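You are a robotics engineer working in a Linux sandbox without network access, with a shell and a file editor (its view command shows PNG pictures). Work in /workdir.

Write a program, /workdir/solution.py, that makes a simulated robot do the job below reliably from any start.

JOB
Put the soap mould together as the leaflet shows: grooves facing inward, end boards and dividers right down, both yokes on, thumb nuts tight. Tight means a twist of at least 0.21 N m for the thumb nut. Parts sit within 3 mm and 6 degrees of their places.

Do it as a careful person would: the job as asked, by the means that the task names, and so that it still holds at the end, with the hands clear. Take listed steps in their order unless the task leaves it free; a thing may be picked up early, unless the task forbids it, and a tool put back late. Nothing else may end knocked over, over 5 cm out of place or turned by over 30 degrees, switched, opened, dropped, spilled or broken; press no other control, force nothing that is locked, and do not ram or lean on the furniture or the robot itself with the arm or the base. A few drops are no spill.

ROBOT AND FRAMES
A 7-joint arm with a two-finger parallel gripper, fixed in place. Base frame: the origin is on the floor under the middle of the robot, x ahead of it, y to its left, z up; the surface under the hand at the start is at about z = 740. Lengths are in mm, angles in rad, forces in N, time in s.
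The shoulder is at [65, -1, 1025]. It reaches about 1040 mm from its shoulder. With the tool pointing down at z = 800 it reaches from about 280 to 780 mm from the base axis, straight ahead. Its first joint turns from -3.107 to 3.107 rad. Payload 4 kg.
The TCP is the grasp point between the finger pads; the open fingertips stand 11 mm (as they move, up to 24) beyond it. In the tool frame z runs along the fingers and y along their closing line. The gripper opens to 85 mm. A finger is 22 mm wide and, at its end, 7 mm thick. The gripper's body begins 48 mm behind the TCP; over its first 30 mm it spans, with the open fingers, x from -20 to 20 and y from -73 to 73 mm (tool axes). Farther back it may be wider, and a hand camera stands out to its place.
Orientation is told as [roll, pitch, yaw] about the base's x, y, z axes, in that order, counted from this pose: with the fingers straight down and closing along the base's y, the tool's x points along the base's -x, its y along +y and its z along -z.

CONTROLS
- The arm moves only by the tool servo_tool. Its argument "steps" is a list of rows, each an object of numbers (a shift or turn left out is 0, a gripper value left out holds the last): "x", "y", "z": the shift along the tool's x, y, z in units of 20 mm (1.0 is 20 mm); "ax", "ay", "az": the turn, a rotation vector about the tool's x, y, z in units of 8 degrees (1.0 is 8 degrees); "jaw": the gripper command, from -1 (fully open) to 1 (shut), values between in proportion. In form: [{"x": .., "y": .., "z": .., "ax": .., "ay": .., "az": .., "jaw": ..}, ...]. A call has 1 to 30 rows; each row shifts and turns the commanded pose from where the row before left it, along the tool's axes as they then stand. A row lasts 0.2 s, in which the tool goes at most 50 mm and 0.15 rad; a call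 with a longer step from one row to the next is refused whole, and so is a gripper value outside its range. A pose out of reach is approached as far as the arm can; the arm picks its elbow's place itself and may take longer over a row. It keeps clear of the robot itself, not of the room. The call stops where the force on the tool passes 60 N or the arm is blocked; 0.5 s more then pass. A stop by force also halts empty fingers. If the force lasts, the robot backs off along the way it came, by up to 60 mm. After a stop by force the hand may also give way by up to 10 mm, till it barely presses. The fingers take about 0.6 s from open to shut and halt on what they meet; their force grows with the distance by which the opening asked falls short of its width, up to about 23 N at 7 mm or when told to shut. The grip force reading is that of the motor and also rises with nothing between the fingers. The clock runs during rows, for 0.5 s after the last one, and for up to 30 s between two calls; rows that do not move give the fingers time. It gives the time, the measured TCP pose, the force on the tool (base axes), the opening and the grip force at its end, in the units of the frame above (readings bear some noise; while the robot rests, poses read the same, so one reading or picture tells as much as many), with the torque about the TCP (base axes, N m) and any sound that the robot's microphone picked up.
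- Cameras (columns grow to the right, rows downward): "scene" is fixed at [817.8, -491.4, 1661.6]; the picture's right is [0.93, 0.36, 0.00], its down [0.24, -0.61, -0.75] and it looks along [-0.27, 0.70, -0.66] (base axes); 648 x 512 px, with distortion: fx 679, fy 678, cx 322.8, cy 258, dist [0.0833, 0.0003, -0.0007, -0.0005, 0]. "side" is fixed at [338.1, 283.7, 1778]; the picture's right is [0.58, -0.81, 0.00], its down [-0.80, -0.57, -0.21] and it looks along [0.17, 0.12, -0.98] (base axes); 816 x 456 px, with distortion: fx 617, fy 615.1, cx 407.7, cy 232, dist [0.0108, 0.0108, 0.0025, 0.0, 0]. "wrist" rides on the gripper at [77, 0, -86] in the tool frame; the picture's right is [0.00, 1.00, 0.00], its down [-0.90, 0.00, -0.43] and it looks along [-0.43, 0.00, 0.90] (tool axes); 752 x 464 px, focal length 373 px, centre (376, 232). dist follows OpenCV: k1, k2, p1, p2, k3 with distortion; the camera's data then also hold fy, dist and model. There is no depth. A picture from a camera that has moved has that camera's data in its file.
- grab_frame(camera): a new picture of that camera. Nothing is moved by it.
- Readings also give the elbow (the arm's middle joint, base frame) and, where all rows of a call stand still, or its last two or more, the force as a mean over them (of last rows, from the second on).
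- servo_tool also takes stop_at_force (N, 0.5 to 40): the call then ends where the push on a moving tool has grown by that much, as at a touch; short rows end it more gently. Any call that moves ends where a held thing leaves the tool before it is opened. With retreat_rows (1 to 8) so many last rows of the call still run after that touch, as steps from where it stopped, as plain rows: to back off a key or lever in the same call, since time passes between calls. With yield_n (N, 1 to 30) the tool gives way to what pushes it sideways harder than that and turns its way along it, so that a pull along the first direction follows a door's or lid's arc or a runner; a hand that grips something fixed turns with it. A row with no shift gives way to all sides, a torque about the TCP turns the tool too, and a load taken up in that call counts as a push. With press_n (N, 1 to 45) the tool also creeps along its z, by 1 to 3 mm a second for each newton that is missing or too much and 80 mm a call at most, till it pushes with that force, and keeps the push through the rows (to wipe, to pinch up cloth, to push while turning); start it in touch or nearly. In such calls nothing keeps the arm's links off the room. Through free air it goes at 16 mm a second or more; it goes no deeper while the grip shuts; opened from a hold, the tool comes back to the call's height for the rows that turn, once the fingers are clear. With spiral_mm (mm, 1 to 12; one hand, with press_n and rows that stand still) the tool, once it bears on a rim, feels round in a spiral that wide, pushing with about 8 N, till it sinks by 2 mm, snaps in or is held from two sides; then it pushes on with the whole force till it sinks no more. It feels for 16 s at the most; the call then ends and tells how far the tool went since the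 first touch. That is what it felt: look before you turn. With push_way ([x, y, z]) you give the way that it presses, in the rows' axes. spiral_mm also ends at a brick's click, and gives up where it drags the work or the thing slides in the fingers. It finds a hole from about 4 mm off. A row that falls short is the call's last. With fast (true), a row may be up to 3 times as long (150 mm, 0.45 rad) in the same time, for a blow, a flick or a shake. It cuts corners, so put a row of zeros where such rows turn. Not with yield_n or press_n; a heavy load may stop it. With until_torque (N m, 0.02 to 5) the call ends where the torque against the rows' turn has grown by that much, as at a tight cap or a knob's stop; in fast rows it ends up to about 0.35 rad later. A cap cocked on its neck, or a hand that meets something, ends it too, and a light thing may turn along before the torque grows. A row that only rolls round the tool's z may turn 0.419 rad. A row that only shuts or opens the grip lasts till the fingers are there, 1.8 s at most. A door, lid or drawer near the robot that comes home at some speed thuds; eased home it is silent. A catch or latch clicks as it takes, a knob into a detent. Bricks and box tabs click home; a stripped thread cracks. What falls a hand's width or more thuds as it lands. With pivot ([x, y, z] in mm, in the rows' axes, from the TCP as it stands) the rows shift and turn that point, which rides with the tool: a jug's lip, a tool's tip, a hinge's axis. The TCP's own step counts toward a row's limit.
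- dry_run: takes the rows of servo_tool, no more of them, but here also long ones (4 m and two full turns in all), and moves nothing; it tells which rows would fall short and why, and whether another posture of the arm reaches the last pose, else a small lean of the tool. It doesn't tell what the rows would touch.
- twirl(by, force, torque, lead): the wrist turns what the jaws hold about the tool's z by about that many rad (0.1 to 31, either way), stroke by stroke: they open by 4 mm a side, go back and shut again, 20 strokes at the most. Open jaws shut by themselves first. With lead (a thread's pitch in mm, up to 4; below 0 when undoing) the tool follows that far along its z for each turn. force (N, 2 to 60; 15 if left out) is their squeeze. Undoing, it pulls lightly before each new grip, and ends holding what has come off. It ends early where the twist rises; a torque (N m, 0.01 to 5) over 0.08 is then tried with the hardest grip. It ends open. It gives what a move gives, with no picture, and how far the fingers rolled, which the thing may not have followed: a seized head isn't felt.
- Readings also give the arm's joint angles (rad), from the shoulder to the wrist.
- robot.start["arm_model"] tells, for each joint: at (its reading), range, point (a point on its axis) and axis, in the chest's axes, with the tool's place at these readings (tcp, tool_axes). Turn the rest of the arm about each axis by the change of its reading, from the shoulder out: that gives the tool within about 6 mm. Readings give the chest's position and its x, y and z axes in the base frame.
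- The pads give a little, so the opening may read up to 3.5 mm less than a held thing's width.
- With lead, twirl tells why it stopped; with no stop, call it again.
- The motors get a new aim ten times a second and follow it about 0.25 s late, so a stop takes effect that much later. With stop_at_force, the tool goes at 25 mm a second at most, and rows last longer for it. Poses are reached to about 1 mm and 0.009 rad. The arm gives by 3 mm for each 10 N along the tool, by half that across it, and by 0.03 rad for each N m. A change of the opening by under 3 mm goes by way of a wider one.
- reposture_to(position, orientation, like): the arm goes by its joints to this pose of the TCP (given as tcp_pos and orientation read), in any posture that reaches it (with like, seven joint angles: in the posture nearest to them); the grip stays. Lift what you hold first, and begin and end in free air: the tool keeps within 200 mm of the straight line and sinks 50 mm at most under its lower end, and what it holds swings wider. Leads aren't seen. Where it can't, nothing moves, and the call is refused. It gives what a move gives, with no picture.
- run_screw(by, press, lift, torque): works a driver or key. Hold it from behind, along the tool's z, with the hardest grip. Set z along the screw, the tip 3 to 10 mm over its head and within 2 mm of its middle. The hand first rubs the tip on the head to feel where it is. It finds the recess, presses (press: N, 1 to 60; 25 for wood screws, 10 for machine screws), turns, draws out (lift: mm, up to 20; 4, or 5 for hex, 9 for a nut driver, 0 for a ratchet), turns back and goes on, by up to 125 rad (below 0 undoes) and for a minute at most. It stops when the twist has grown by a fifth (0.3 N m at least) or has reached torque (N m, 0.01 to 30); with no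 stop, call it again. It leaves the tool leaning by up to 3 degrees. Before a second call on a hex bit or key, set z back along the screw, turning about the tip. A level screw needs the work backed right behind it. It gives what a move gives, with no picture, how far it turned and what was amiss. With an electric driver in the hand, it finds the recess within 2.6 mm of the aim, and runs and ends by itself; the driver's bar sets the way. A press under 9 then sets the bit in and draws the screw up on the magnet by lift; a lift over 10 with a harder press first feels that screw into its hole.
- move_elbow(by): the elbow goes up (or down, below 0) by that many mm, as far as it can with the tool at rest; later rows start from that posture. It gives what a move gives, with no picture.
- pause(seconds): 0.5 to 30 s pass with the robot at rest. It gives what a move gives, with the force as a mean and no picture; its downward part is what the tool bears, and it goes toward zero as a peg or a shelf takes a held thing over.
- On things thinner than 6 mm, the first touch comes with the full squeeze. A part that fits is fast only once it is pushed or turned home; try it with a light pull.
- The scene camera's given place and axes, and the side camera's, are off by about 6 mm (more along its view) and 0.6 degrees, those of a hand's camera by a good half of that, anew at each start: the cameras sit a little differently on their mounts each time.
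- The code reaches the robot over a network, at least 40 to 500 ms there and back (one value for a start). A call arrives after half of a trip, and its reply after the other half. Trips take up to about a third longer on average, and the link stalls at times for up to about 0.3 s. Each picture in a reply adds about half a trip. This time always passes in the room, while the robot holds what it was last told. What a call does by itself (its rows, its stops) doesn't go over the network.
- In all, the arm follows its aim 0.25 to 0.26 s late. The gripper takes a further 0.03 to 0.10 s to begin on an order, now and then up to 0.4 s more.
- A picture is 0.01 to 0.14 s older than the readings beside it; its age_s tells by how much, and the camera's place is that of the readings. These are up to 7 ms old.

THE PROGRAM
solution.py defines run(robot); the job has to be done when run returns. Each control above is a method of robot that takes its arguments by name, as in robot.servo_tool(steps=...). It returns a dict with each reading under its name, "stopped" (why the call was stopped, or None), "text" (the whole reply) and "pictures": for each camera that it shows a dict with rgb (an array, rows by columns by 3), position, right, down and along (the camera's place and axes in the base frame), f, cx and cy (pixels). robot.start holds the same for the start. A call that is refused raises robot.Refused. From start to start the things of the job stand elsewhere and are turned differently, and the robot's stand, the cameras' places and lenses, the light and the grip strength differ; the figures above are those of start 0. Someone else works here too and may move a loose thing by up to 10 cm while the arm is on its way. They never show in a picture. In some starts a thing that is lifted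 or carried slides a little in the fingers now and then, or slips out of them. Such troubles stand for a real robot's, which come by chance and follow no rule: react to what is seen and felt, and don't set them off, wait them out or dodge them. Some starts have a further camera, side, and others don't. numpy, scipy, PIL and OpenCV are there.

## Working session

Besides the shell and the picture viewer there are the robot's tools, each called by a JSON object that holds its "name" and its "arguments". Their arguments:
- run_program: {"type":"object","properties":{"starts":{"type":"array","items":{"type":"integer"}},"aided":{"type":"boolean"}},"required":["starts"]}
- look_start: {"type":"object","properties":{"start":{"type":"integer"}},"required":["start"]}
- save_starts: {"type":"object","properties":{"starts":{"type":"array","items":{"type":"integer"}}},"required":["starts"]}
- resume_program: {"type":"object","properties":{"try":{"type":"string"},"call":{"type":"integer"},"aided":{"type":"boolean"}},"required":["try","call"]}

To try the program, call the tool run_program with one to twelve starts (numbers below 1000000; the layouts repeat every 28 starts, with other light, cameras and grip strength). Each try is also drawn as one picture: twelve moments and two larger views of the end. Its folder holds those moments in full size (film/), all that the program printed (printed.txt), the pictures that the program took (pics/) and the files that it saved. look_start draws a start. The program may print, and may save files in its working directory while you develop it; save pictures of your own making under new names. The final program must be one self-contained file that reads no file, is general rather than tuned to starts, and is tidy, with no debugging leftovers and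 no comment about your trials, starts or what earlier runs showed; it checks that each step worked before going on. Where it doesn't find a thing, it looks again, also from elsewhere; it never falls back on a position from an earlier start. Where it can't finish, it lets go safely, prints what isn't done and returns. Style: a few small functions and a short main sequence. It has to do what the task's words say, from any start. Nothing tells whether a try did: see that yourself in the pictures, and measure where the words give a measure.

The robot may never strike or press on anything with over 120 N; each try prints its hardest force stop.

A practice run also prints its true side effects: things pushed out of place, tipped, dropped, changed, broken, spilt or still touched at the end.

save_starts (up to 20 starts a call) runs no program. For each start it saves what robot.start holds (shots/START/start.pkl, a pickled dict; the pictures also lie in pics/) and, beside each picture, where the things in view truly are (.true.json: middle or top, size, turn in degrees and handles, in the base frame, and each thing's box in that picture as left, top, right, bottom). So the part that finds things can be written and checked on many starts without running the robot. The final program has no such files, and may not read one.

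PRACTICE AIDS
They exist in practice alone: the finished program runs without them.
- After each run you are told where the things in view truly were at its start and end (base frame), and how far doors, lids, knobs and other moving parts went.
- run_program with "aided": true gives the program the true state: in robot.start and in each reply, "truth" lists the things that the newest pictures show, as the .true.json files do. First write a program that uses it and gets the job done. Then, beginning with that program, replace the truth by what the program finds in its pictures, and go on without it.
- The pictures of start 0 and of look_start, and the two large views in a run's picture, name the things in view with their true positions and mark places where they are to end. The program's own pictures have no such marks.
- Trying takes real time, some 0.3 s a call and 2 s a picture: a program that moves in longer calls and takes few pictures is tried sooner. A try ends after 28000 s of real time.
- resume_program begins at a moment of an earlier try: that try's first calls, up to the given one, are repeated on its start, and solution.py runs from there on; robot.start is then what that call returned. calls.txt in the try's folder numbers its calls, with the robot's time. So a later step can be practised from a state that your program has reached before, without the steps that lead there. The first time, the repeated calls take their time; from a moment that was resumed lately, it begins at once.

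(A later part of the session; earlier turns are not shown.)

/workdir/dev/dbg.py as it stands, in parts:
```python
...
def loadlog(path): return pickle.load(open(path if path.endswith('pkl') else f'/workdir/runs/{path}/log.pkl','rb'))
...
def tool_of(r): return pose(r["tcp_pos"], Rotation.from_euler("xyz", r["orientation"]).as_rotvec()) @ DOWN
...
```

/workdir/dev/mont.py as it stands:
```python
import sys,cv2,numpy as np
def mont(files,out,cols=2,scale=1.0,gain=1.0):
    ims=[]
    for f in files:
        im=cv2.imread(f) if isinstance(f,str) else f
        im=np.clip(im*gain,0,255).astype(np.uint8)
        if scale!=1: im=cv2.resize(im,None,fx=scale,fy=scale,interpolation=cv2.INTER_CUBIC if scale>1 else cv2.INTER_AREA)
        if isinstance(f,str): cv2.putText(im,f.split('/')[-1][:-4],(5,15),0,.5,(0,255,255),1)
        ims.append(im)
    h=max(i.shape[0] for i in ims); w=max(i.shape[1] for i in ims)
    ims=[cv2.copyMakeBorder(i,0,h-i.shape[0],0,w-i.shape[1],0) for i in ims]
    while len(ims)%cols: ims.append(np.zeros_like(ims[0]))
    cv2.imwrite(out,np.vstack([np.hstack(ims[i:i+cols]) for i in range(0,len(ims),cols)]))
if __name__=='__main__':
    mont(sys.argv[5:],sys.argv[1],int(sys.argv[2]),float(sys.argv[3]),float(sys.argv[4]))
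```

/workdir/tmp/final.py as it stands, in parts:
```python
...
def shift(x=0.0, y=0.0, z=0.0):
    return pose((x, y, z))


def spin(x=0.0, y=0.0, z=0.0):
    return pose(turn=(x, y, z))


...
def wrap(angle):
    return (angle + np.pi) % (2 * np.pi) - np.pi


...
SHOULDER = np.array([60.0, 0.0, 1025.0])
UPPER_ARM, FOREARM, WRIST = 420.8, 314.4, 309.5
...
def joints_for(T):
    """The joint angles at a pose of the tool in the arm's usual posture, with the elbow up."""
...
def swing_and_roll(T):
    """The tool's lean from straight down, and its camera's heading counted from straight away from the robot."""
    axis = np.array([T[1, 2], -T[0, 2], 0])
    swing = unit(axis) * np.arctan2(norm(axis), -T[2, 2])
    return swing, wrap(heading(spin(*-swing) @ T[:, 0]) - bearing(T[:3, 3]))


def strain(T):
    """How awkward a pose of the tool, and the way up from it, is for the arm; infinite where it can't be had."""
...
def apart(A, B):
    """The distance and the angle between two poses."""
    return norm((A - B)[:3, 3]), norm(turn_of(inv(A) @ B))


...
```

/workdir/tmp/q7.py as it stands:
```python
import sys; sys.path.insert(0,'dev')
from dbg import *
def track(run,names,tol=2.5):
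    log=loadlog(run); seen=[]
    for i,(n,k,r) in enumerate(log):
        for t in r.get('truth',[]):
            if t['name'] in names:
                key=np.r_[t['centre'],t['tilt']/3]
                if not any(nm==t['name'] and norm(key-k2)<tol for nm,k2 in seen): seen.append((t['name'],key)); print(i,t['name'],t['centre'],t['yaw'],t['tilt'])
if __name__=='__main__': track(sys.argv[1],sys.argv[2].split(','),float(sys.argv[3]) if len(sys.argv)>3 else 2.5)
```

{"name": "run_program", "arguments": {"starts": [106,107,108,109], "aided": true}}

```text
start 106: the program ran to its end; ended at 1466 s after 389 calls; force stops 0; side effects: none; picture: runs/030_start106/film.png
truly, at the start (base frame, mm): grooved side middle [652.0, -202.0, 771.0], turned -130.0 degrees; end board middle [269.0, -590.0, 771.0], turned -135.0 degrees; divider middle [199.0, -661.0, 771.0], turned -135.0 degrees; clamp yoke middle [618.0, -130.0, 756.0], turned -47.0 degrees; grooved side middle [694.0, -238.0, 771.0], turned 50.0 degrees; end board middle [308.0, -629.0, 771.0], turned -135.0 degrees; divider middle [238.0, -700.0, 771.0], turned -135.0 degrees; clamp yoke middle [476.0, -161.0, 748.0], turned 53.0 degrees; thumb nut middle [220.0, -501.0, 759.0], turned -154.0 degrees; thumb nut middle [103.0, -578.0, 747.0], turned 133.0 degrees; mould base middle [411.0, -428.0, 791.0], turned -135.0 degrees
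truly, at the end (base frame, mm): grooved side middle [386.0, -402.0, 789.0], turned -135.0 degrees; end board middle [365.0, -473.0, 797.0], turned -45.0 degrees; divider middle [396.0, -443.0, 797.0], turned -45.0 degrees; clamp yoke middle [475.0, -364.0, 818.0], turned -45.0 degrees; grooved side middle [437.0, -453.0, 789.0], turned 45.0 degrees; end board middle [457.0, -383.0, 797.0], turned -45.0 degrees; divider middle [426.0, -413.0, 797.0], turned -45.0 degrees; clamp yoke middle [347.0, -491.0, 818.0], turned -45.0 degrees; thumb nut middle [347.0, -492.0, 834.0], turned -155.0 degrees; thumb nut middle [475.0, -364.0, 834.0], turned 129.0 degrees; mould base middle [411.0, -428.0, 791.0], turned -135.0 degrees; dividers board middle [233.0, -625.0, 746.0], turned -135.0 degrees; mould leaflet middle [645.0, -642.0, 873.0], turned -139.0 degrees
Trying again: the clamp yoke is not where it was seen
The mould is together and both thumb nuts are tight.

start 107: the program ran to its end; ended at 1428 s after 389 calls; force stops 0; side effects: none; picture: runs/030_start107/film.png
truly, at the start (base frame, mm): grooved side middle [591.0, -269.0, 771.0], turned -135.0 degrees; end board middle [234.0, -626.0, 771.0], turned -135.0 degrees; divider middle [163.0, -697.0, 771.0], turned -135.0 degrees; clamp yoke middle [630.0, -139.0, 755.0], turned 18.0 degrees; grooved side middle [630.0, -308.0, 771.0], turned 45.0 degrees; end board middle [273.0, -665.0, 771.0], turned -135.0 degrees; divider middle [202.0, -735.0, 771.0], turned -135.0 degrees; clamp yoke middle [460.0, -228.0, 751.0], turned -138.0 degrees; thumb nut middle [184.0, -475.0, 747.0], turned 45.0 degrees; thumb nut middle [77.0, -658.0, 759.0], turned -12.0 degrees; sides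 board middle [591.0, -269.0, 746.0], turned -135.0 degrees; mould base middle [375.0, -463.0, 791.0], turned -135.0 degrees
truly, at the end (base frame, mm): grooved side middle [350.0, -437.0, 789.0], turned -135.0 degrees; end board middle [420.0, -417.0, 797.0], turned -45.0 degrees; divider middle [360.0, -478.0, 797.0], turned -45.0 degrees; clamp yoke middle [312.0, -526.0, 818.0], turned -44.0 degrees; grooved side middle [401.0, -488.0, 789.0], turned 45.0 degrees; end board middle [330.0, -508.0, 797.0], turned -45.0 degrees; divider middle [391.0, -447.0, 797.0], turned -45.0 degrees; clamp yoke middle [439.0, -398.0, 818.0], turned 135.0 degrees; thumb nut middle [311.0, -526.0, 834.0], turned 42.0 degrees; thumb nut middle [439.0, -399.0, 834.0], turned -8.0 degrees; mould base middle [375.0, -463.0, 791.0], turned -135.0 degrees; dividers board middle [197.0, -659.0, 746.0], turned -135.0 degrees; mould leaflet middle [627.0, -651.0, 873.0], turned -136.0 degrees; sides board middle [591.0, -269.0, 746.0], turned -135.0 degrees
The mould is together and both thumb nuts are tight.

start 108: the program ran to its end; ended at 709 s after 237 calls; force stops 0; side effects: none; picture: runs/030_start108/film.png
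truly, at the start (base frame, mm): grooved side middle [733.0, -198.0, 771.0], turned -135.0 degrees; end board middle [375.0, -555.0, 771.0], turned -135.0 degrees; divider middle [305.0, -626.0, 771.0], turned -135.0 degrees; clamp yoke middle [721.0, -38.0, 751.0], turned -161.0 degrees; grooved side middle [771.0, -237.0, 771.0], turned 45.0 degrees; end board middle [414.0, -594.0, 771.0], turned -135.0 degrees; divider middle [344.0, -665.0, 771.0], turned -135.0 degrees; clamp yoke middle [584.0, -140.0, 748.0], turned -95.0 degrees; thumb nut middle [347.0, -474.0, 759.0], turned 52.0 degrees; thumb nut middle [191.0, -542.0, 747.0], turned 134.0 degrees; dividers board middle [340.0, -590.0, 746.0], turned -135.0 degrees
truly, at the end (base frame, mm): grooved side middle [492.0, -366.0, 790.0], turned -135.0 degrees; end board middle [471.0, -437.0, 797.0], turned -45.0 degrees; divider middle [437.0, -521.0, 765.0], turned 45.0 degrees; clamp yoke middle [721.0, -38.0, 751.0], turned -161.0 degrees; grooved side middle [542.0, -417.0, 790.0], turned 45.0 degrees; end board middle [562.0, -347.0, 797.0], turned -45.0 degrees; divider middle [533.0, -377.0, 797.0], turned -45.0 degrees; clamp yoke middle [584.0, -140.0, 748.0], turned -95.0 degrees; thumb nut middle [347.0, -475.0, 759.0], turned 52.0 degrees; thumb nut middle [191.0, -542.0, 747.0], turned 134.0 degrees; mould base middle [517.0, -393.0, 791.0], turned -135.0 degrees; dividers board middle [341.0, -591.0, 746.0], turned -135.0 degrees; mould leaflet middle [765.0, -582.0, 873.0], turned -131.0 degrees; sides board middle [732.0, -198.0, 746.0], turned -135.0 degrees
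Trying again: the divider slipped out of the fingers
Trying again: the divider slipped out of the fingers
Stopped: the arm did not get where it was sent (None). Not done: the second divider, the first clamp yoke, the second clamp yoke, the first thumb nut, the second thumb nut.

start 109: the program ran to its end; ended at 1353 s after 400 calls; force stops 0; side effects: none; picture: runs/030_start109/film.png
truly, at the start (base frame, mm): grooved side middle [639.0, -228.0, 771.0], turned -129.0 degrees; end board middle [269.0, -584.0, 771.0], turned -137.0 degrees; divider middle [196.0, -652.0, 771.0], turned -137.0 degrees; clamp yoke middle [645.0, -99.0, 756.0], turned -48.0 degrees; grooved side middle [682.0, -262.0, 771.0], turned 51.0 degrees; end board middle [307.0, -624.0, 771.0], turned -137.0 degrees; divider middle [234.0, -692.0, 771.0], turned -137.0 degrees; clamp yoke middle [433.0, -211.0, 748.0], turned -148.0 degrees; thumb nut middle [175.0, -522.0, 753.0], turned 51.0 degrees; thumb nut middle [115.0, -602.0, 759.0], turned -152.0 degrees; dividers board middle [233.0, -618.0, 746.0], turned -137.0 degrees; mould base middle [411.0, -428.0, 791.0], turned -135.0 degrees
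truly, at the end (base frame, mm): grooved side middle [385.0, -402.0, 789.0], turned -135.0 degrees; end board middle [456.0, -382.0, 797.0], turned -45.0 degrees; divider middle [395.0, -443.0, 797.0], turned -45.0 degrees; clamp yoke middle [348.0, -490.0, 818.0], turned -45.0 degrees; grooved side middle [436.0, -453.0, 789.0], turned 45.0 degrees; end board middle [366.0, -473.0, 797.0], turned -45.0 degrees; divider middle [426.0, -413.0, 797.0], turned -45.0 degrees; clamp yoke middle [474.0, -364.0, 818.0], turned 135.0 degrees; thumb nut middle [347.0, -491.0, 834.0], turned 75.0 degrees; thumb nut middle [475.0, -364.0, 834.0], turned -121.0 degrees; mould base middle [411.0, -428.0, 791.0], turned -135.0 degrees; dividers board middle [233.0, -617.0, 746.0], turned -137.0 degrees; mould leaflet middle [608.0, -669.0, 873.0], turned -130.0 degrees; sides board middle [639.0, -227.0, 746.0], turned -129.0 degrees
The mould is together and both thumb nuts are tight.
```

```bash
cd /workdir; tail -n 24 runs/030_start108/notes.txt | cut -c1-200; python3 - <<'E'
import sys; sys.path.insert(0,'dev')
from dbg import *
log=loadlog('030_start108')
for i,(n,k,r) in list(enumerate(log))[-14:]:
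    print(i,n,len(k.get('steps',[])),{a:b for a,b in k.items() if a not in('steps',)},r.get('tcp_pos'),r.get('orientation'),r.get('joint angles'),r.get('gripper_width'),r.get('stopped'))
E
python3 tmp/q7.py 030_start108 divider 4 | tail -n 14
```

```text
  seated [-1.17  0.05 -0.79] [-2.36 -1.45  0.55] 0.7
spot divider [0.79, 0.74, 0.36, 0.32, 0.31]
examined divider [ 344.3 -664.3  799.3] yaw 45.1 z [-0. -0.  1.] 0.6672586559182146
rack [('[ 339.8 -589.6  752. ] yaw -135.2 z [-0.  0.  1.]', np.float64(0.5327991484117125))]
  plan [ 3.29 -0.   -1.78] [-0.2   0.   -0.98] 4.0 [-21.5   0.   55. ] yaw -90.0 z [0. 0. 1.] 145
  hover [ 344.  -664.3  799.3] yaw 45.1 z [-0.  0.  1.] 0.8491748303187455
  gripped False time=419.3 tcp_p=[345.5, -661.5, 798.1] force=[0.9, -0.7, 0.0] wrist=[-0.07, -0.01, -0.02] gripp=4.1 grip_=28.7 stopp=None
  hold [-0.4  -0.13  0.05] [ 0.14 -0.    0.07] 0.66
  lowered (0, 0) True [-0.03 -0.74 -0.3 ] [-0.4, 0.2, 0.5]
  seated [-0.2  -0.96 -0.64] [-0.6   0.57  0.05] 0.6
spot divider [0.68, 0.32, 0.31, 0.22, 0.19]
examined divider [ 304.9 -625.3  798.7] yaw 45.1 z [-0.01 -0.    1.  ] 0.698191829504614
rack [('[ 339.5 -589.7  752. ] yaw -135.0 z [0. 0. 1.]', np.float64(0.5584276724469033))]
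  plan [-0.    0.   -1.45] [ 0. -0. -1.] 4.0 [21.5 -0.  55. ] yaw -90.0 z [ 0. -0.  1.] 179
  hover [ 304.7 -625.5  798.8] yaw 44.7 z [-0.01  0.01  1.  ] 0.8191113359747085
  gripped False time=502.6 tcp_p=[305.7, -625.7, 796.9] force=[-0.6, 0.4, 0.1] wrist=[0.0, 0.03, 0.05] gripp=3.9 grip_=29.6 stopp=None
TROUBLE the divider slipped out of the fingers 193 time=516.9 tcp_p=[475.5, -437.3, 982.8] force=[0.5, -1.0, -0.1] wrist=[0.02, -0.02, 0.01] gripp=85.2 grip_=0.0 stopp=None
base again [-0.   -0.14 -0.  ] [ 0.   -0.   -0.03] 0.83
strays divider 205 [('[ 380.6 -514.6  754.6] yaw 57.4 z [-0.84  0.54  0.  ]', 0.73), ('[ 380.6 -514.6  754.6] yaw 57.4 z [-0.84  0.54  0.  ]', 0.73), ('[ 380.6 -514.6  754.6] yaw 57.4 z [-0.84  0.54  
strays divider 211 [('[ 380.5 -514.5  754.4] yaw 57.6 z [-0.84  0.54 -0.  ]', 0.85), ('[ 380.5 -514.5  754.4] yaw -122.4 z [-0.84  0.54 -0.  ]', 0.85), ('[ 380.5 -514.5  754.4] yaw -122.4 z [-0.84  0.
  plan [  0.   -18.22 -20.61] [-0.    0.7  -0.72] 67.0 [  -0.  -160.    24.4] yaw -90.0 z [-0.  0.  1.] 211
  hover [ 380.7 -515.   754. ] yaw 57.6 z [-0.84  0.54 -0.  ] 0.8425476102819645
  gripped False time=654.8 tcp_p=[397.3, -527.3, 772.9] force=[-0.2, -1.4, -0.3] wrist=[-0.01, -0.02, -0.01] gripp=66.6 grip_=33.0 stopp=None
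TROUBLE the divider slipped out of the fingers 233 time=700.1 tcp_p=[370.5, -507.3, 936.5] force=[-0.5, 0.7, -0.1] wrist=[0.02, 0.0, 0.02] gripp=85.3 grip_=0.0 stopp=None
223 servo_tool 24 {} [418.0, -265.6, 919.5] [-0.004, -0.775, -2.356] [0.438, 1.147, 1.4, 1.553, 2.786, -1.286, -1.489] 66.6 None
224 move_elbow 0 {'by': 300} [418.2, -265.3, 918.9] [-0.002, -0.773, -2.356] [0.367, 0.976, 1.114, 1.552, 3.051, -1.225, -1.74] 66.6 None
225 servo_tool 30 {} [384.9, -267.7, 979.0] [0.436, 0.66, 1.435] [0.489, 1.086, 1.56, 1.613, 2.805, -1.323, 2.288] 66.6 None
226 servo_tool 23 {} [376.7, -267.0, 995.9] [0.773, 0.056, 2.297] [0.469, 0.887, 1.34, 1.616, 3.06, -1.283, 3.056] 66.6 None
227 servo_tool 30 {} [387.3, -398.3, 949.5] [-0.313, -0.382, -0.709] [0.178, 1.077, 1.792, 1.899, 1.923, -1.145, 1.052] 66.6 None
228 servo_tool 30 {} [398.9, -525.8, 906.0] [-0.005, 0.794, 2.576] [-0.48, 0.967, 1.262, 1.888, 1.267, -1.293, -1.246] 66.6 None
229 move_elbow 0 {'by': 300} [398.2, -525.9, 905.7] [-0.004, 0.799, 2.578] [-0.944, 0.634, 0.405, 1.878, 1.459, -0.675, -1.068] 0.0 None
230 servo_tool 1 {} [398.4, -525.8, 905.5] [-0.005, 0.799, 2.578] [-0.942, 0.634, 0.407, 1.876, 1.459, -0.675, -1.068] 72.7 None
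231 servo_tool 7 {} [370.4, -507.3, 936.7] [-0.005, 0.799, 2.578] [-0.962, 0.531, 0.431, 1.939, 1.557, -0.696, -1.115] 72.7 None
232 servo_tool 1 {} [370.5, -507.3, 936.5] [-0.005, 0.799, 2.578] [-0.962, 0.531, 0.431, 1.939, 1.557, -0.696, -1.115] 85.3 None
233 servo_tool 23 {} [460.4, -441.7, 943.2] [-0.239, 0.134, 1.498] [-0.213, 1.222, 1.819, 1.457, 1.646, -1.731, -3.065] 85.3 None
234 move_elbow 0 {'by': 300} [460.5, -442.1, 943.7] [-0.243, 0.133, 1.497] [-0.211, 1.206, 1.798, 1.457, 1.66, -1.714, -3.065] 85.3 None
235 servo_tool 11 {} [460.1, -442.2, 943.3] [-0.241, 0.133, 1.497] [-0.218, 1.236, 1.84, 1.457, 1.627, -1.752, -3.063] 85.3 None
236 move_elbow 0 {'by': 300} [460.3, -442.0, 943.4] [-0.241, 0.133, 1.497] [-0.215, 1.223, 1.82, 1.457, 1.642, -1.735, -3.063] 85.3 None
161 divider [533.0, -378.0, 848.0] -45.0 0
164 divider [532.0, -377.0, 840.0] -45.0 0
165 divider [533.0, -377.0, 798.0] -45.0 0
187 divider [305.0, -628.0, 793.0] -135.0 0
188 divider [305.0, -625.0, 914.0] -135.0 0
189 divider [403.0, -529.0, 754.0] 57.0 90
221 divider [404.0, -531.0, 773.0] 57.0 90
222 divider [404.0, -531.0, 887.0] 57.0 90
223 divider [405.0, -279.0, 913.0] 136.0 1
225 divider [377.0, -270.0, 961.0] -25.0 85
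226 divider [362.0, -270.0, 983.0] 39.0 62
227 divider [395.0, -412.0, 937.0] -137.0 26
228 divider [409.0, -532.0, 885.0] 58.0 89
229 divider [437.0, -521.0, 765.0] 45.0 90
```

```bash
cd /workdir; python3 - <<'E'
import sys; sys.path.insert(0,'dev')
from dbg import *
log=loadlog('030_start108')
for i,(n,k,r) in list(enumerate(log))[209:230]:
    if 'tcp_pos' in r:
        T=tool_of(r); sw,ro=swing_and_roll(T)
        print(i,n[:5],len(k.get('steps',[])),r.get('tcp_pos'),np.array(r.get('joint angles')),joints_for(T),sw[:2],round(ro,2),round(strain(T),1))
print(log[0][2]['arm_model'])
print(log[223][2]['text'][-400:])
E
```

```text
209 servo 15 [405.2, -528.8, 899.2] [-1.09  0.91 -0.25  0.93  0.2   1.33  1.29] [-0.99  0.89  0.    0.93 -0.    1.32  1.4 ] [ 0. -0.] 1.39 0.3
211 servo 18 [363.4, -505.2, 871.2] [-1.82  0.83 -0.82  1.97 -0.26 -0.09  1.08] [-1.28  0.64  0.    1.99 -1.84  0.51  2.42] [-0.42 -0.67] 0.47 4.7
212 move_ 0 [363.5, -505.3, 870.2] [-1.46  0.66 -0.25  1.98  1.28 -0.37 -0.63] [-1.28  0.64  0.    1.99 -1.84  0.51  2.42] [-0.42 -0.67] 0.47 4.7
213 servo 6 [365.5, -503.3, 810.0] [-1.36  0.79 -0.11  2.01  0.99 -0.52 -0.33] [-1.27  0.79  0.    2.02 -2.12  0.58  2.74] [-0.43 -0.68] 0.46 6.2
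215 servo 1 [365.6, -503.7, 809.8] [-1.35  0.8  -0.11  2.02  0.98 -0.52 -0.32] [-1.27  0.79  0.    2.02 -2.12  0.58  2.74] [-0.43 -0.68] 0.46 6.3
216 servo 7 [379.1, -511.9, 797.2] [-1.33  0.84 -0.11  1.97  0.95 -0.52 -0.31] [-1.25  0.83  0.    1.98 -2.15  0.58  2.75] [-0.43 -0.68] 0.44 6.3
217 servo 2 [377.9, -512.5, 796.8] [-1.33  0.84 -0.1   1.97  0.95 -0.52 -0.31] [-1.25  0.83  0.    1.98 -2.15  0.58  2.75] [-0.43 -0.68] 0.45 6.3
218 servo 2 [378.0, -512.5, 796.9] [-1.33  0.84 -0.1   1.97  0.95 -0.52 -0.31] [-1.25  0.83  0.    1.98 -2.15  0.58  2.75] [-0.43 -0.68] 0.45 6.3
219 servo 13 [397.4, -527.3, 772.7] [-1.3   0.91 -0.11  1.89  0.95 -0.49 -0.32] [-1.22  0.91  0.    1.89 -2.16  0.56  2.73] [-0.42 -0.68] 0.44 6.2
220 servo 1 [397.3, -527.3, 772.9] [-1.3   0.91 -0.11  1.89  0.95 -0.5  -0.32] [-1.22  0.9   0.    1.89 -2.15  0.56  2.73] [-0.42 -0.68] 0.44 6.2
221 servo 7 [397.9, -527.3, 791.3] [-1.3   0.87 -0.12  1.89  1.   -0.47 -0.39] [-1.22  0.86  0.    1.9  -2.1   0.54  2.67] [-0.42 -0.68] 0.44 6.2
222 servo 7 [397.7, -526.9, 905.8] [-1.49  0.66 -0.4   1.85  1.67 -0.24 -1.06] [-1.22  0.61  0.    1.86 -1.6   0.45  2.1 ] [-0.42 -0.67] 0.44 4.7
223 servo 24 [418.0, -265.6, 919.5] [ 0.44  1.15  1.4   1.55  2.79 -1.29 -1.49] [-0.22  0.73  0.    1.52  0.64  1.41  0.73] [-0.54  0.55] 1.42 3.3
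224 move_ 0 [418.2, -265.3, 918.9] [ 0.37  0.98  1.11  1.55  3.05 -1.23 -1.74] [-0.22  0.73  0.    1.53  0.64  1.41  0.72] [-0.55  0.55] 1.42 3.3
225 servo 30 [384.9, -267.7, 979.0] [ 0.49  1.09  1.56  1.61  2.81 -1.32  2.29] [-0.24  0.58  0.    1.58  0.64  1.47 -1.85] [-0.55  0.55] -1.17 3.2
226 servo 23 [376.7, -267.0, 995.9] [ 0.47  0.89  1.34  1.62  3.06 -1.28  3.06] [-0.24  0.54  0.    1.59  0.64  1.5  -0.84] [-0.55  0.55] -0.17 3.0
227 servo 30 [387.3, -398.3, 949.5] [ 0.18  1.08  1.79  1.9   1.92 -1.15  1.05] [-0.69  0.37  0.    1.87  0.58  0.61  2.63] [-0.48 -0.07] -3.03 inf
228 servo 30 [398.9, -525.8, 906.0] [-0.48  0.97  1.26  1.89  1.27 -1.29 -1.25] [-1.22  0.61  0.    1.86 -1.59  0.45  2.08] [-0.42 -0.67] 0.43 4.7
229 move_ 0 [398.2, -525.9, 905.7] [-0.94  0.63  0.41  1.88  1.46 -0.68 -1.07] [-1.22  0.61  0.    1.87 -1.61  0.46  2.11] [-0.42 -0.68] 0.44 4.7
{'at': [-1.61024, 0.36059, 0.00332, 1.60815, -0.0014, 1.17269, -1.52786], 'range': [[-3.05433, 3.05433], [-2.19911, 2.19911], [-3.05433, 3.05433], [0.03491, 2.53073], [-3.05433, 3.05433], [-2.04204, 2.04204], [-3.05433, 3.05433]], 'point': [[60.0, 0.0, -128.4], [54.6, 0.2, 0.0], [45.3, -73.7, 196.9], [48.8, -148.1, 393.7], [46.9, -340.4, 312.9], [42.8, -437.9, 271.9], [43.0, -438.0, 104.4]], 'axis': [[0.0, 0.0, 1.0], [0.9992, -0.0395, 0.0], [0.0139, 0.3525, -0.9357], [0.9991, -0.0425, -0.0011], [0.0396, 0.921, 0.3876], [0.9991, -0.043, 0.0001], [-0.0001, 0.0001, 1.0]], 'slides': [False, False, False, False, False, False, False], 'tcp': [43.0, -438.0, -37.6], 'tool_axes': [[-1.0, 0.0, -0.0001], [0.0, 1.0, -0.0001], [0.0001, -0.0001, -1.0]]}
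0, -265.6, 919.5]
orientation: [-0.004, -0.775, -2.356]
force: [0.4, -0.3, 1.4]
wrist_torque: [0.01, 0.01, 0.0]
gripper_width: 66.6
grip_force: 32.2
joint angles: [0.438, 1.147, 1.4, 1.553, 2.786, -1.286, -1.489]
elbow: [411.0, 153.6, 1190.7]
joints allow a turn about the tool's z of: [2.094, -4.712]
chest position: [0.0, 0.1, 1024.7]
chest axes: [[1.0, 0.0, 0.0], [0.0, 1.0, 0.0], [0.0, 0.0, 1.0]]
```

```bash
cd /workdir; grep -l reposture runs/*/calls.txt; grep -h -c "" /dev/null; grep -n reposture runs/*/calls.txt | head; sed -n 226,230p runs/030_start108/calls.txt; grep -c move_elbow runs/02[4-9]*/calls.txt runs/030*/calls.txt | grep -v ':0' | tr '\n' ' '
```

```text
runs/004_start25/calls.txt
0
runs/004_start25/calls.txt:1:1 7.8 s reposture_to
226 677.1 s servo_tool
227 684.6 s servo_tool
228 691.6 s servo_tool
229 694.6 s move_elbow
230 696.4 s servo_tool
runs/024_start10/calls.txt:2 runs/024_start14/calls.txt:2 runs/024_start5/calls.txt:2 runs/025_start10/calls.txt:1 runs/025_start14/calls.txt:4 runs/025_start15/calls.txt:2 runs/025_start18/calls.txt:1 runs/026_start10/calls.txt:11 runs/026_start14/calls.txt:2 runs/026_start19/calls.txt:4 runs/027_start22/calls.txt:1 runs/027_start26/calls.txt:5 runs/028_start100/calls.txt:2 runs/028_start102/calls.txt:1 runs/029_start106/calls.txt:2 runs/030_start106/calls.txt:1 runs/030_start108/calls.txt:7 runs/030_start109/calls.txt:2 
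```

```bash
cd /workdir; cat > tmp/j1.py <<'E'
import sys; sys.path.insert(0,'dev')
from dbg import *
def tool_at(q):
    T=shift(*SHOULDER)@spin(z=q[0])@spin(y=q[1])@spin(z=-q[2])@shift(z=UPPER_ARM)@spin(y=q[3])@spin(z=-q[4])@shift(z=FOREARM)
    return T@spin(y=q[5])@shift(z=WRIST)@spin(z=np.pi-q[6])
for d in sorted(glob.glob('runs/02[4-9]*')+glob.glob('runs/030*')):
    log=loadlog(d+'/log.pkl'); Q=[(i,r['joint angles'],r) for i,(n,k,r) in enumerate(log) if 'joint angles' in r]
    e=np.array([apart(tool_at(q),tool_of(r)) for i,q,r in Q]).max(0)
    neg=[i for i,q,r in Q if q[5]<0.1]; q=np.array([q for i,q,r in Q])
    print(d[5:],'fk',e,'neg',len(neg),'max j3,j5,j7',np.abs(q[:,[2,4,6]]).max(0),'roll err',round(max(abs(wrap(swing_and_roll(tool_of(r))[1]-q[4]-q[6])) for i,q,r in Q),2))
E
python3 tmp/j1.py
```

```text
024_start10 fk [9.27 0.  ] neg 0 max j3,j5,j7 [0.75 0.89 2.4 ] roll err 0.36
024_start14 fk [9.6 0. ] neg 0 max j3,j5,j7 [0.72 0.73 2.84] roll err 0.39
024_start16 fk [11.84  0.  ] neg 0 max j3,j5,j7 [0.97 0.76 2.79] roll err 0.36
024_start5 fk [11.94  0.  ] neg 0 max j3,j5,j7 [0.97 0.8  2.84] roll err 0.43
025_start10 fk [9.08 0.  ] neg 0 max j3,j5,j7 [0.74 0.58 2.15] roll err 0.37
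025_start14 fk [11.11  0.  ] neg 8 max j3,j5,j7 [0.89 1.49 2.88] roll err 0.35
025_start15 fk [11.66  0.  ] neg 0 max j3,j5,j7 [0.95 1.36 2.86] roll err 0.53
025_start18 fk [11.93  0.  ] neg 0 max j3,j5,j7 [0.97 0.92 2.9 ] roll err 0.47
026_start10 fk [14.11  0.  ] neg 0 max j3,j5,j7 [1.25 1.31 2.82] roll err 0.51
026_start14 fk [10.84  0.  ] neg 0 max j3,j5,j7 [0.92 0.81 2.84] roll err 0.47
026_start19 fk [12.79  0.  ] neg 0 max j3,j5,j7 [1.04 1.36 2.85] roll err 0.78
027_start22 fk [11.23  0.  ] neg 0 max j3,j5,j7 [0.93 0.76 2.94] roll err 0.37
027_start26 fk [13.53  0.  ] neg 0 max j3,j5,j7 [1.16 1.78 3.08] roll err 0.58
028_start100 fk [9.88 0.  ] neg 0 max j3,j5,j7 [0.8  0.52 2.18] roll err 0.3
028_start101 fk [10.55  0.  ] neg 0 max j3,j5,j7 [0.86 0.71 2.84] roll err 0.3
028_start102 fk [11.52  0.  ] neg 0 max j3,j5,j7 [0.96 0.78 2.87] roll err 0.32
028_start103 fk [11.73  0.  ] neg 0 max j3,j5,j7 [0.98 0.78 2.85] roll err 0.35
029_start100 fk [11.48  0.  ] neg 0 max j3,j5,j7 [0.99 0.79 2.88] roll err 0.33
029_start104 fk [11.6  0. ] neg 0 max j3,j5,j7 [0.97 0.78 2.85] roll err 0.39
029_start105 fk [12.12  0.  ] neg 0 max j3,j5,j7 [0.99 0.78 2.88] roll err 0.31
029_start106 fk [9.07 0.  ] neg 0 max j3,j5,j7 [0.78 0.66 2.27] roll err 0.41
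030_start106 fk [12.11  0.  ] neg 0 max j3,j5,j7 [0.98 0.78 2.87] roll err 0.37
030_start107 fk [11.34  0.  ] neg 0 max j3,j5,j7 [0.96 0.83 2.85] roll err 0.4
030_start108 fk [19.68  0.  ] neg 25 max j3,j5,j7 [1.84 3.06 3.06] roll err 0.64
030_start109 fk [12.12  0.  ] neg 0 max j3,j5,j7 [1.   0.78 2.89] roll err 0.43
```

```bash
cd /workdir; ls; ls src dev tmp | head -120; wc -l src/*.py
```

```text
dev
pics
runs
shots
solution.py
src
start0
tmp
dev:
build.sh
dbg.py
drop.py
drops.py
ex1.py
ex2.py
ex3.py
ex4.py
ex5.py
ex6.py
ex7.py
ex8.py
final.sh
full.py
g1.py
g2.py
g3.py
g4.py
geo.py
h1.py
h2.py
holds.py
lib0.py
lint.py
mont.py
pairs.py
rec.py
s1.py
s2.py
s3.py
s4.py
s5.py
s6.py
s7.py
s8.py
s9.py
t1.py
t2.py
t3.py
t4.py
t5.py
t6.py
v1.py
x1.py
x2.py
x2b.py
x3.py
x3_body.py
x4.py
x5.py
x6.py

src:
a_geometry.py
b_shapes.py
c_vision.py
d_arm.py
e_find.py
f_handle.py
g_main.py

tmp:
a.png
all.py
b1.py
b2.py
cal.pkl
cal25.pkl
close.pkl
d1.py
d2.py
d3.py
d4.out
d4.py
d5.py
d6.py
d7.py
e1.py
e2.py
e3.py
e4.py
e5.py
ed.py
final.py
h3.py
h4.py
h5.py
h6.py
h7.py
holds.pkl
j1.py
lay.py
leaf.png
loose.pkl
m.png
n.sh
p1.py
p2.py
p3.py
prof
q1.py
q10.py
q2.py
q3.py
q4.py
q5.png
q5.py
q6.py
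q7.py
q8.py
q9.py
rooms.png
scene_0.png
scene_18.png
scene_27.png
scene_9.png
sl.py
src_v1
src_v2
   75 src/a_geometry.py
  181 src/b_shapes.py
  223 src/c_vision.py
  191 src/d_arm.py
  228 src/e_find.py
  226 src/f_handle.py
  124 src/g_main.py
 1248 total
```

```bash
cd /workdir; cat src/a_geometry.py src/d_arm.py
```

```text
"""Put the soap mould together: sides, end boards, dividers, yokes, thumb nuts.

Parts are found by fitting edge models to the hand camera's pictures and set in by feel.
Lengths are in mm, angles in rad, forces in N. A pose is a 4 x 4 matrix in the base frame.
"""
import collections
import copy
import functools
import itertools
import types

import cv2
import numpy as np
from numpy.linalg import inv, norm
from scipy.spatial.transform import Rotation

UP = np.array([0.0, 0.0, 1.0])
BENCH = 740.0                    # height of the bench top
RACK = BENCH + 12                # height of the boards that hold the wooden parts
SLOT_Y, SLOT_DEPTH = 36.0, 8.0   # the mould's frame lies in the middle of the base's top face
END_X, DIVIDER_X, STUD_X = 64.1, 21.5, 90.0
STUD_TOP = 72.0
WALL = 55.0                      # height of sides, end boards and dividers
PITCH = 1.25                     # of the studs' thread


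class Trouble(Exception):
    """A step did not work."""


# ---------------------------------------------------------------- poses

def pose(at=(0, 0, 0), turn=(0, 0, 0)):
    T = np.eye(4)
    T[:3, :3], T[:3, 3] = cv2.Rodrigues(np.array(turn, float))[0], at
    return T


def shift(x=0.0, y=0.0, z=0.0):
    return pose((x, y, z))


def spin(x=0.0, y=0.0, z=0.0):
    return pose(turn=(x, y, z))


def placed(T, at):
    """The attitude of T at another point."""
    return shift(*(np.asarray(at) - T[:3, 3])) @ T


def apply(T, points):
    return np.asarray(points, float) @ T[:3, :3].T + T[:3, 3]


def turn_of(T):
    return Rotation.from_matrix(T[:3, :3]).as_rotvec()


def heading(v):
    return np.arctan2(v[1], v[0])


def tilt_of(T):
    return np.arccos(np.clip(T[2, 2], -1, 1))


def wrap(angle):
    return (angle + np.pi) % (2 * np.pi) - np.pi


def unit(v):
    return v / np.maximum(norm(v, axis=-1, keepdims=True), 1e-9)


# ---------------------------------------------------------------- the arm

SHOULDER = np.array([60.0, 0.0, 1025.0])
UPPER_ARM, FOREARM, WRIST = 420.8, 314.4, 309.5
STRETCH = 722.0                  # from the shoulder to the wrist at most
DOWN = spin(y=np.pi)             # the tool's attitude at orientation [0, 0, 0]
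CLEAR = BENCH + 115              # the mould and its parts are lower than this
SLIDE = 30.0                     # how far a load may slide down between the fingers


def hand_pose(at, side, lean=0.0):
    """Fingers down at a point, the camera toward the heading `side`, the wrist leaning away from it."""
    return pose(at, (0, 0, side + np.pi)) @ DOWN @ spin(y=lean)


def bearing(at):
    """The heading of a point as seen from the shoulder."""
    return heading(np.asarray(at)[:2] - SHOULDER[:2])


def wrist_of(T):
    """From the shoulder to the wrist."""
    return T[:3, 3] - WRIST * T[:3, 2] - SHOULDER


def joints_for(T):
    """The joint angles at a pose of the tool in the arm's usual posture, with the elbow up."""
    wrist = wrist_of(T)
    elbow = np.arccos(np.clip((wrist @ wrist - UPPER_ARM ** 2 - FOREARM ** 2) / (2 * UPPER_ARM * FOREARM), -1, 1))
    pitch = np.arccos(unit(wrist)[2]) - np.arctan2(FOREARM * np.sin(elbow), UPPER_ARM + FOREARM * np.cos(elbow))
    hand = spin(y=-pitch - elbow) @ spin(z=-heading(wrist)) @ T
    return np.array([heading(wrist), pitch, 0, elbow, -heading(hand[:, 2]), tilt_of(hand), heading(hand[2])])


def swing_and_roll(T):
    """The tool's lean from straight down, and its camera's heading counted from straight away from the robot."""
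    axis = np.array([T[1, 2], -T[0, 2], 0])
    swing = unit(axis) * np.arctan2(norm(axis), -T[2, 2])
    return swing, wrap(heading(spin(*-swing) @ T[:, 0]) - bearing(T[:3, 3]))


def strain(T):
    """How awkward a pose of the tool, and the way up from it, is for the arm; infinite where it can't be had."""
    if -T[2, 2] < np.cos(1.05):
        return np.inf
    (swing, roll), stretch = swing_and_roll(T), norm(wrist_of(T) + 30 * UP)
    if stretch > STRETCH or abs(roll) > 2.5:
        return np.inf
    cost = 5 * swing @ swing + 0.15 * roll ** 2 + max(0.0, stretch + 20 - STRETCH) / 20
    for elbow, twist, bend, last in (joints_for(shift(z=up) @ T)[3:] for up in (0, 100)):
        backward = abs(twist) > 1.5 or bend < 0.3    # the wrist is straight or bent the other way
        if elbow > 2.35 or bend > 1.95 or (abs(roll) > 1.7 if backward else abs(last) > 2.93):
            return np.inf
        cost += 1.5 * backward
    return cost


def path_to(start, goal, stride, last_joint):
    """Poses along a straight line, eased at both ends. The camera never swings past the last joint's stop."""
    (swing0, roll0), (swing1, roll1) = swing_and_roll(start), swing_and_roll(goal)
    roll0 = last_joint + wrap(roll0 - last_joint)
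    roll1 = roll0 + wrap(roll1 - roll0) if abs(roll1) > 2.7 else roll1
    way, side = goal[:3, 3] - start[:3, 3], bearing(start[:3, 3]) + roll0
    roll = wrap(bearing(goal[:3, 3]) - bearing(start[:3, 3])) + roll1 - roll0
    count = int(max(norm(way) / stride, (abs(roll) + norm(swing1 - swing0)) / min(0.13, stride / 100))) + 1
    shares = np.r_[0.3, 0.7, np.ones(count - 1), 0.7, 0.3] if count > 1 else np.ones(1)
    return [pose(start[:3, 3] + s * way, swing0 + s * (swing1 - swing0)) @ hand_pose((0, 0, 0), side + s * roll)
            for s in np.cumsum(shares) / shares.sum()]


def row_of(step):
    """A step in the tool's frame as a row of servo_tool."""
    values = np.r_[step[:3, 3] / 20, turn_of(step) / np.radians(8)]
    return dict(zip(("x", "y", "z", "ax", "ay", "az"), map(float, values)))


def apart(A, B):
    """The distance and the angle between two poses."""
    return norm((A - B)[:3, 3]), norm(turn_of(inv(A) @ B))


class Arm:
    """The robot, with its last reading, its commanded pose, its camera's mount and what it holds."""

    def __init__(self, robot):
        self.robot, self.mount, self.room = robot, np.eye(4), []
        self.load, self.grip_width = None, 0.0
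        self.held, self.left = np.eye(4), np.eye(4)    # the load in the tool frame, and where it last was in the room
        self.take(robot.start)
        self.aim = self.tool

    def take(self, reading):
        self.reading, self.opening = reading, reading["gripper_width"]
        self.tool = pose(reading["tcp_pos"], Rotation.from_euler("xyz", reading["orientation"]).as_rotvec()) @ DOWN

    def call(self, control, aim=None, **arguments):
        """Use one of the robot's controls. Tells whether the tool came to the aim."""
        try:
            self.take(getattr(self.robot, control)(**arguments))
        except self.robot.Refused as refusal:
            raise Trouble("%s was refused: %s" % (control, refusal))
        arrived = aim is not None and not self.reading["stopped"] and np.less(apart(aim, self.tool), (5, 0.04)).all()
        error = inv(aim) @ self.tool if arrived else None
        self.aim = aim @ pose(0.4 * error[:3, 3], 0.4 * turn_of(error)) if arrived else self.tool
        self.left = self.tool @ self.held if self.load else self.left
        if self.load and (self.opening < self.grip_width - 2.5 or "left the tool" in str(self.reading["stopped"])):
            name, self.load = self.load.name, None
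            raise Trouble("the %s slipped out of the fingers" % name)
        return arrived

    def follow(self, way, **options):
        """Go through up to 30 poses in one call."""
        rows = [row_of(inv(a) @ b) for a, b in zip([self.aim] + way, way)]
        return self.call("servo_tool", None if "press_n" in options else way[-1], steps=rows, **options)

    def move(self, goal, stride=40.0, high=False, **options):
        """Go straight to the goal; with `high`, over all things. Tells whether the arm went the whole way."""
        way = path_to(self.aim, goal, stride, self.reading["joint angles"][6]) + [goal]
        way = [self.lifted(T) for T in way] if high else way
        return all(self.follow(way[first:first + 30], **options) for first in range(0, len(way), 30))

    def settle(self, goal):
        """Go to a goal nearby and take out what the arm is off by."""
        for _ in range(3):
            self.move(goal, 10)
            if np.less(apart(self.tool, goal), (0.7, 0.008)).all():
                break

    def grip(self, opening):
        """Set the opening, letting go of any load; 0 shuts with all the force."""
        self.load = None
        self.call("servo_tool", self.aim, steps=[{"jaw": float(np.clip(1 - opening / 42.5, -1, 1))}])

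    def lifted(self, T):
        """T, raised till the hand and its load are clear of everything on the bench."""
        lowest = apply(T, hand_points(self.opening))[:, 2].min()
        if self.load:
            lowest = min(lowest, apply(T @ self.held, self.load.points)[:, 2].min() - SLIDE)
        return shift(z=max(0.0, CLEAR - lowest)) @ T

    def drawn_in(self, T):
        """T, drawn toward the robot till it is within reach and the hand is clear of the room's walls."""
        while norm((T[:3, 3] - SHOULDER)[:2]) > 300 and (
                norm(wrist_of(T)) > STRETCH or clearance(apply(T, hand_points(85)), self.room).min() < 0):
            T = shift(*(3 * unit((SHOULDER - T[:3, 3]) * [1, 1, 0]))) @ T
        return T

    def unwind(self):
        """Get back to the usual posture if the elbow has drifted or the wrist has flipped. Only in free air."""
        if abs(self.reading["joint angles"][2]) > 0.7:
            self.call("move_elbow", by=300)
        if abs(self.reading["joint angles"][4]) > 2.2:
            T = spin(z=bearing(self.tool[:3, 3])) @ hand_pose((450, 0, CLEAR + 170), 0)
            self.move(placed(self.aim, T[:3, 3]))
            self.call("reposture_to", T, position=T[:3, 3].tolist(), like=joints_for(T).tolist(),
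                      orientation=Rotation.from_matrix((T @ inv(DOWN))[:3, :3]).as_euler("xyz").tolist())

    def go(self, goal, high=False):
        """Move through free air, with a second go if the arm falls short."""
        if np.greater(apart(self.aim, goal), (1.5, 0.02)).any() and not self.move(goal, high=high):
            if high and not self.reading["stopped"]:
                self.unwind()
            if self.reading["stopped"] or not (self.move(goal, 25, high) or apart(self.tool, goal)[0] < 30):
                raise Trouble("the arm did not get where it was sent (%s)" % self.reading["stopped"])

    def travel(self, goal):
        """Go up, across and down to the goal."""
        self.go(self.drawn_in(self.lifted(self.aim)))
        self.go(self.drawn_in(self.lifted(goal)), high=True)
        self.unwind()
        self.go(self.drawn_in(self.lifted(goal)), high=True)
        self.go(goal)

    def view(self):
        picture = self.robot.grab_frame(camera="wrist")["pictures"]["wrist"]
        return View(picture, self.mount, self.opening)

    def look(self, target, distance, side, lean=0.0):
        """Take a picture of the target from that far or more, with the camera toward the heading `side`."""
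        side = bearing(target) + np.clip(wrap(side - bearing(target)), -2.3, 2.3)
        for lean in np.arange(lean, 0.6, 0.1):
            T = hand_pose((0, 0, 0), side, lean)
            sight = (T @ EYE)[:3, :3] @ unit(np.array([0, -0.1, 1]))
            T = shift(*(target - (T @ EYE)[:3, 3] - distance * sight)) @ T
            T = shift(*(sight * (self.lifted(T) - T)[2, 3] / sight[2])) @ T
            if norm(self.drawn_in(T) - T) < 30 or abs(wrap(side - bearing(target))) > 1.2:
                break
        self.travel(self.drawn_in(T))
        return self.view()
```

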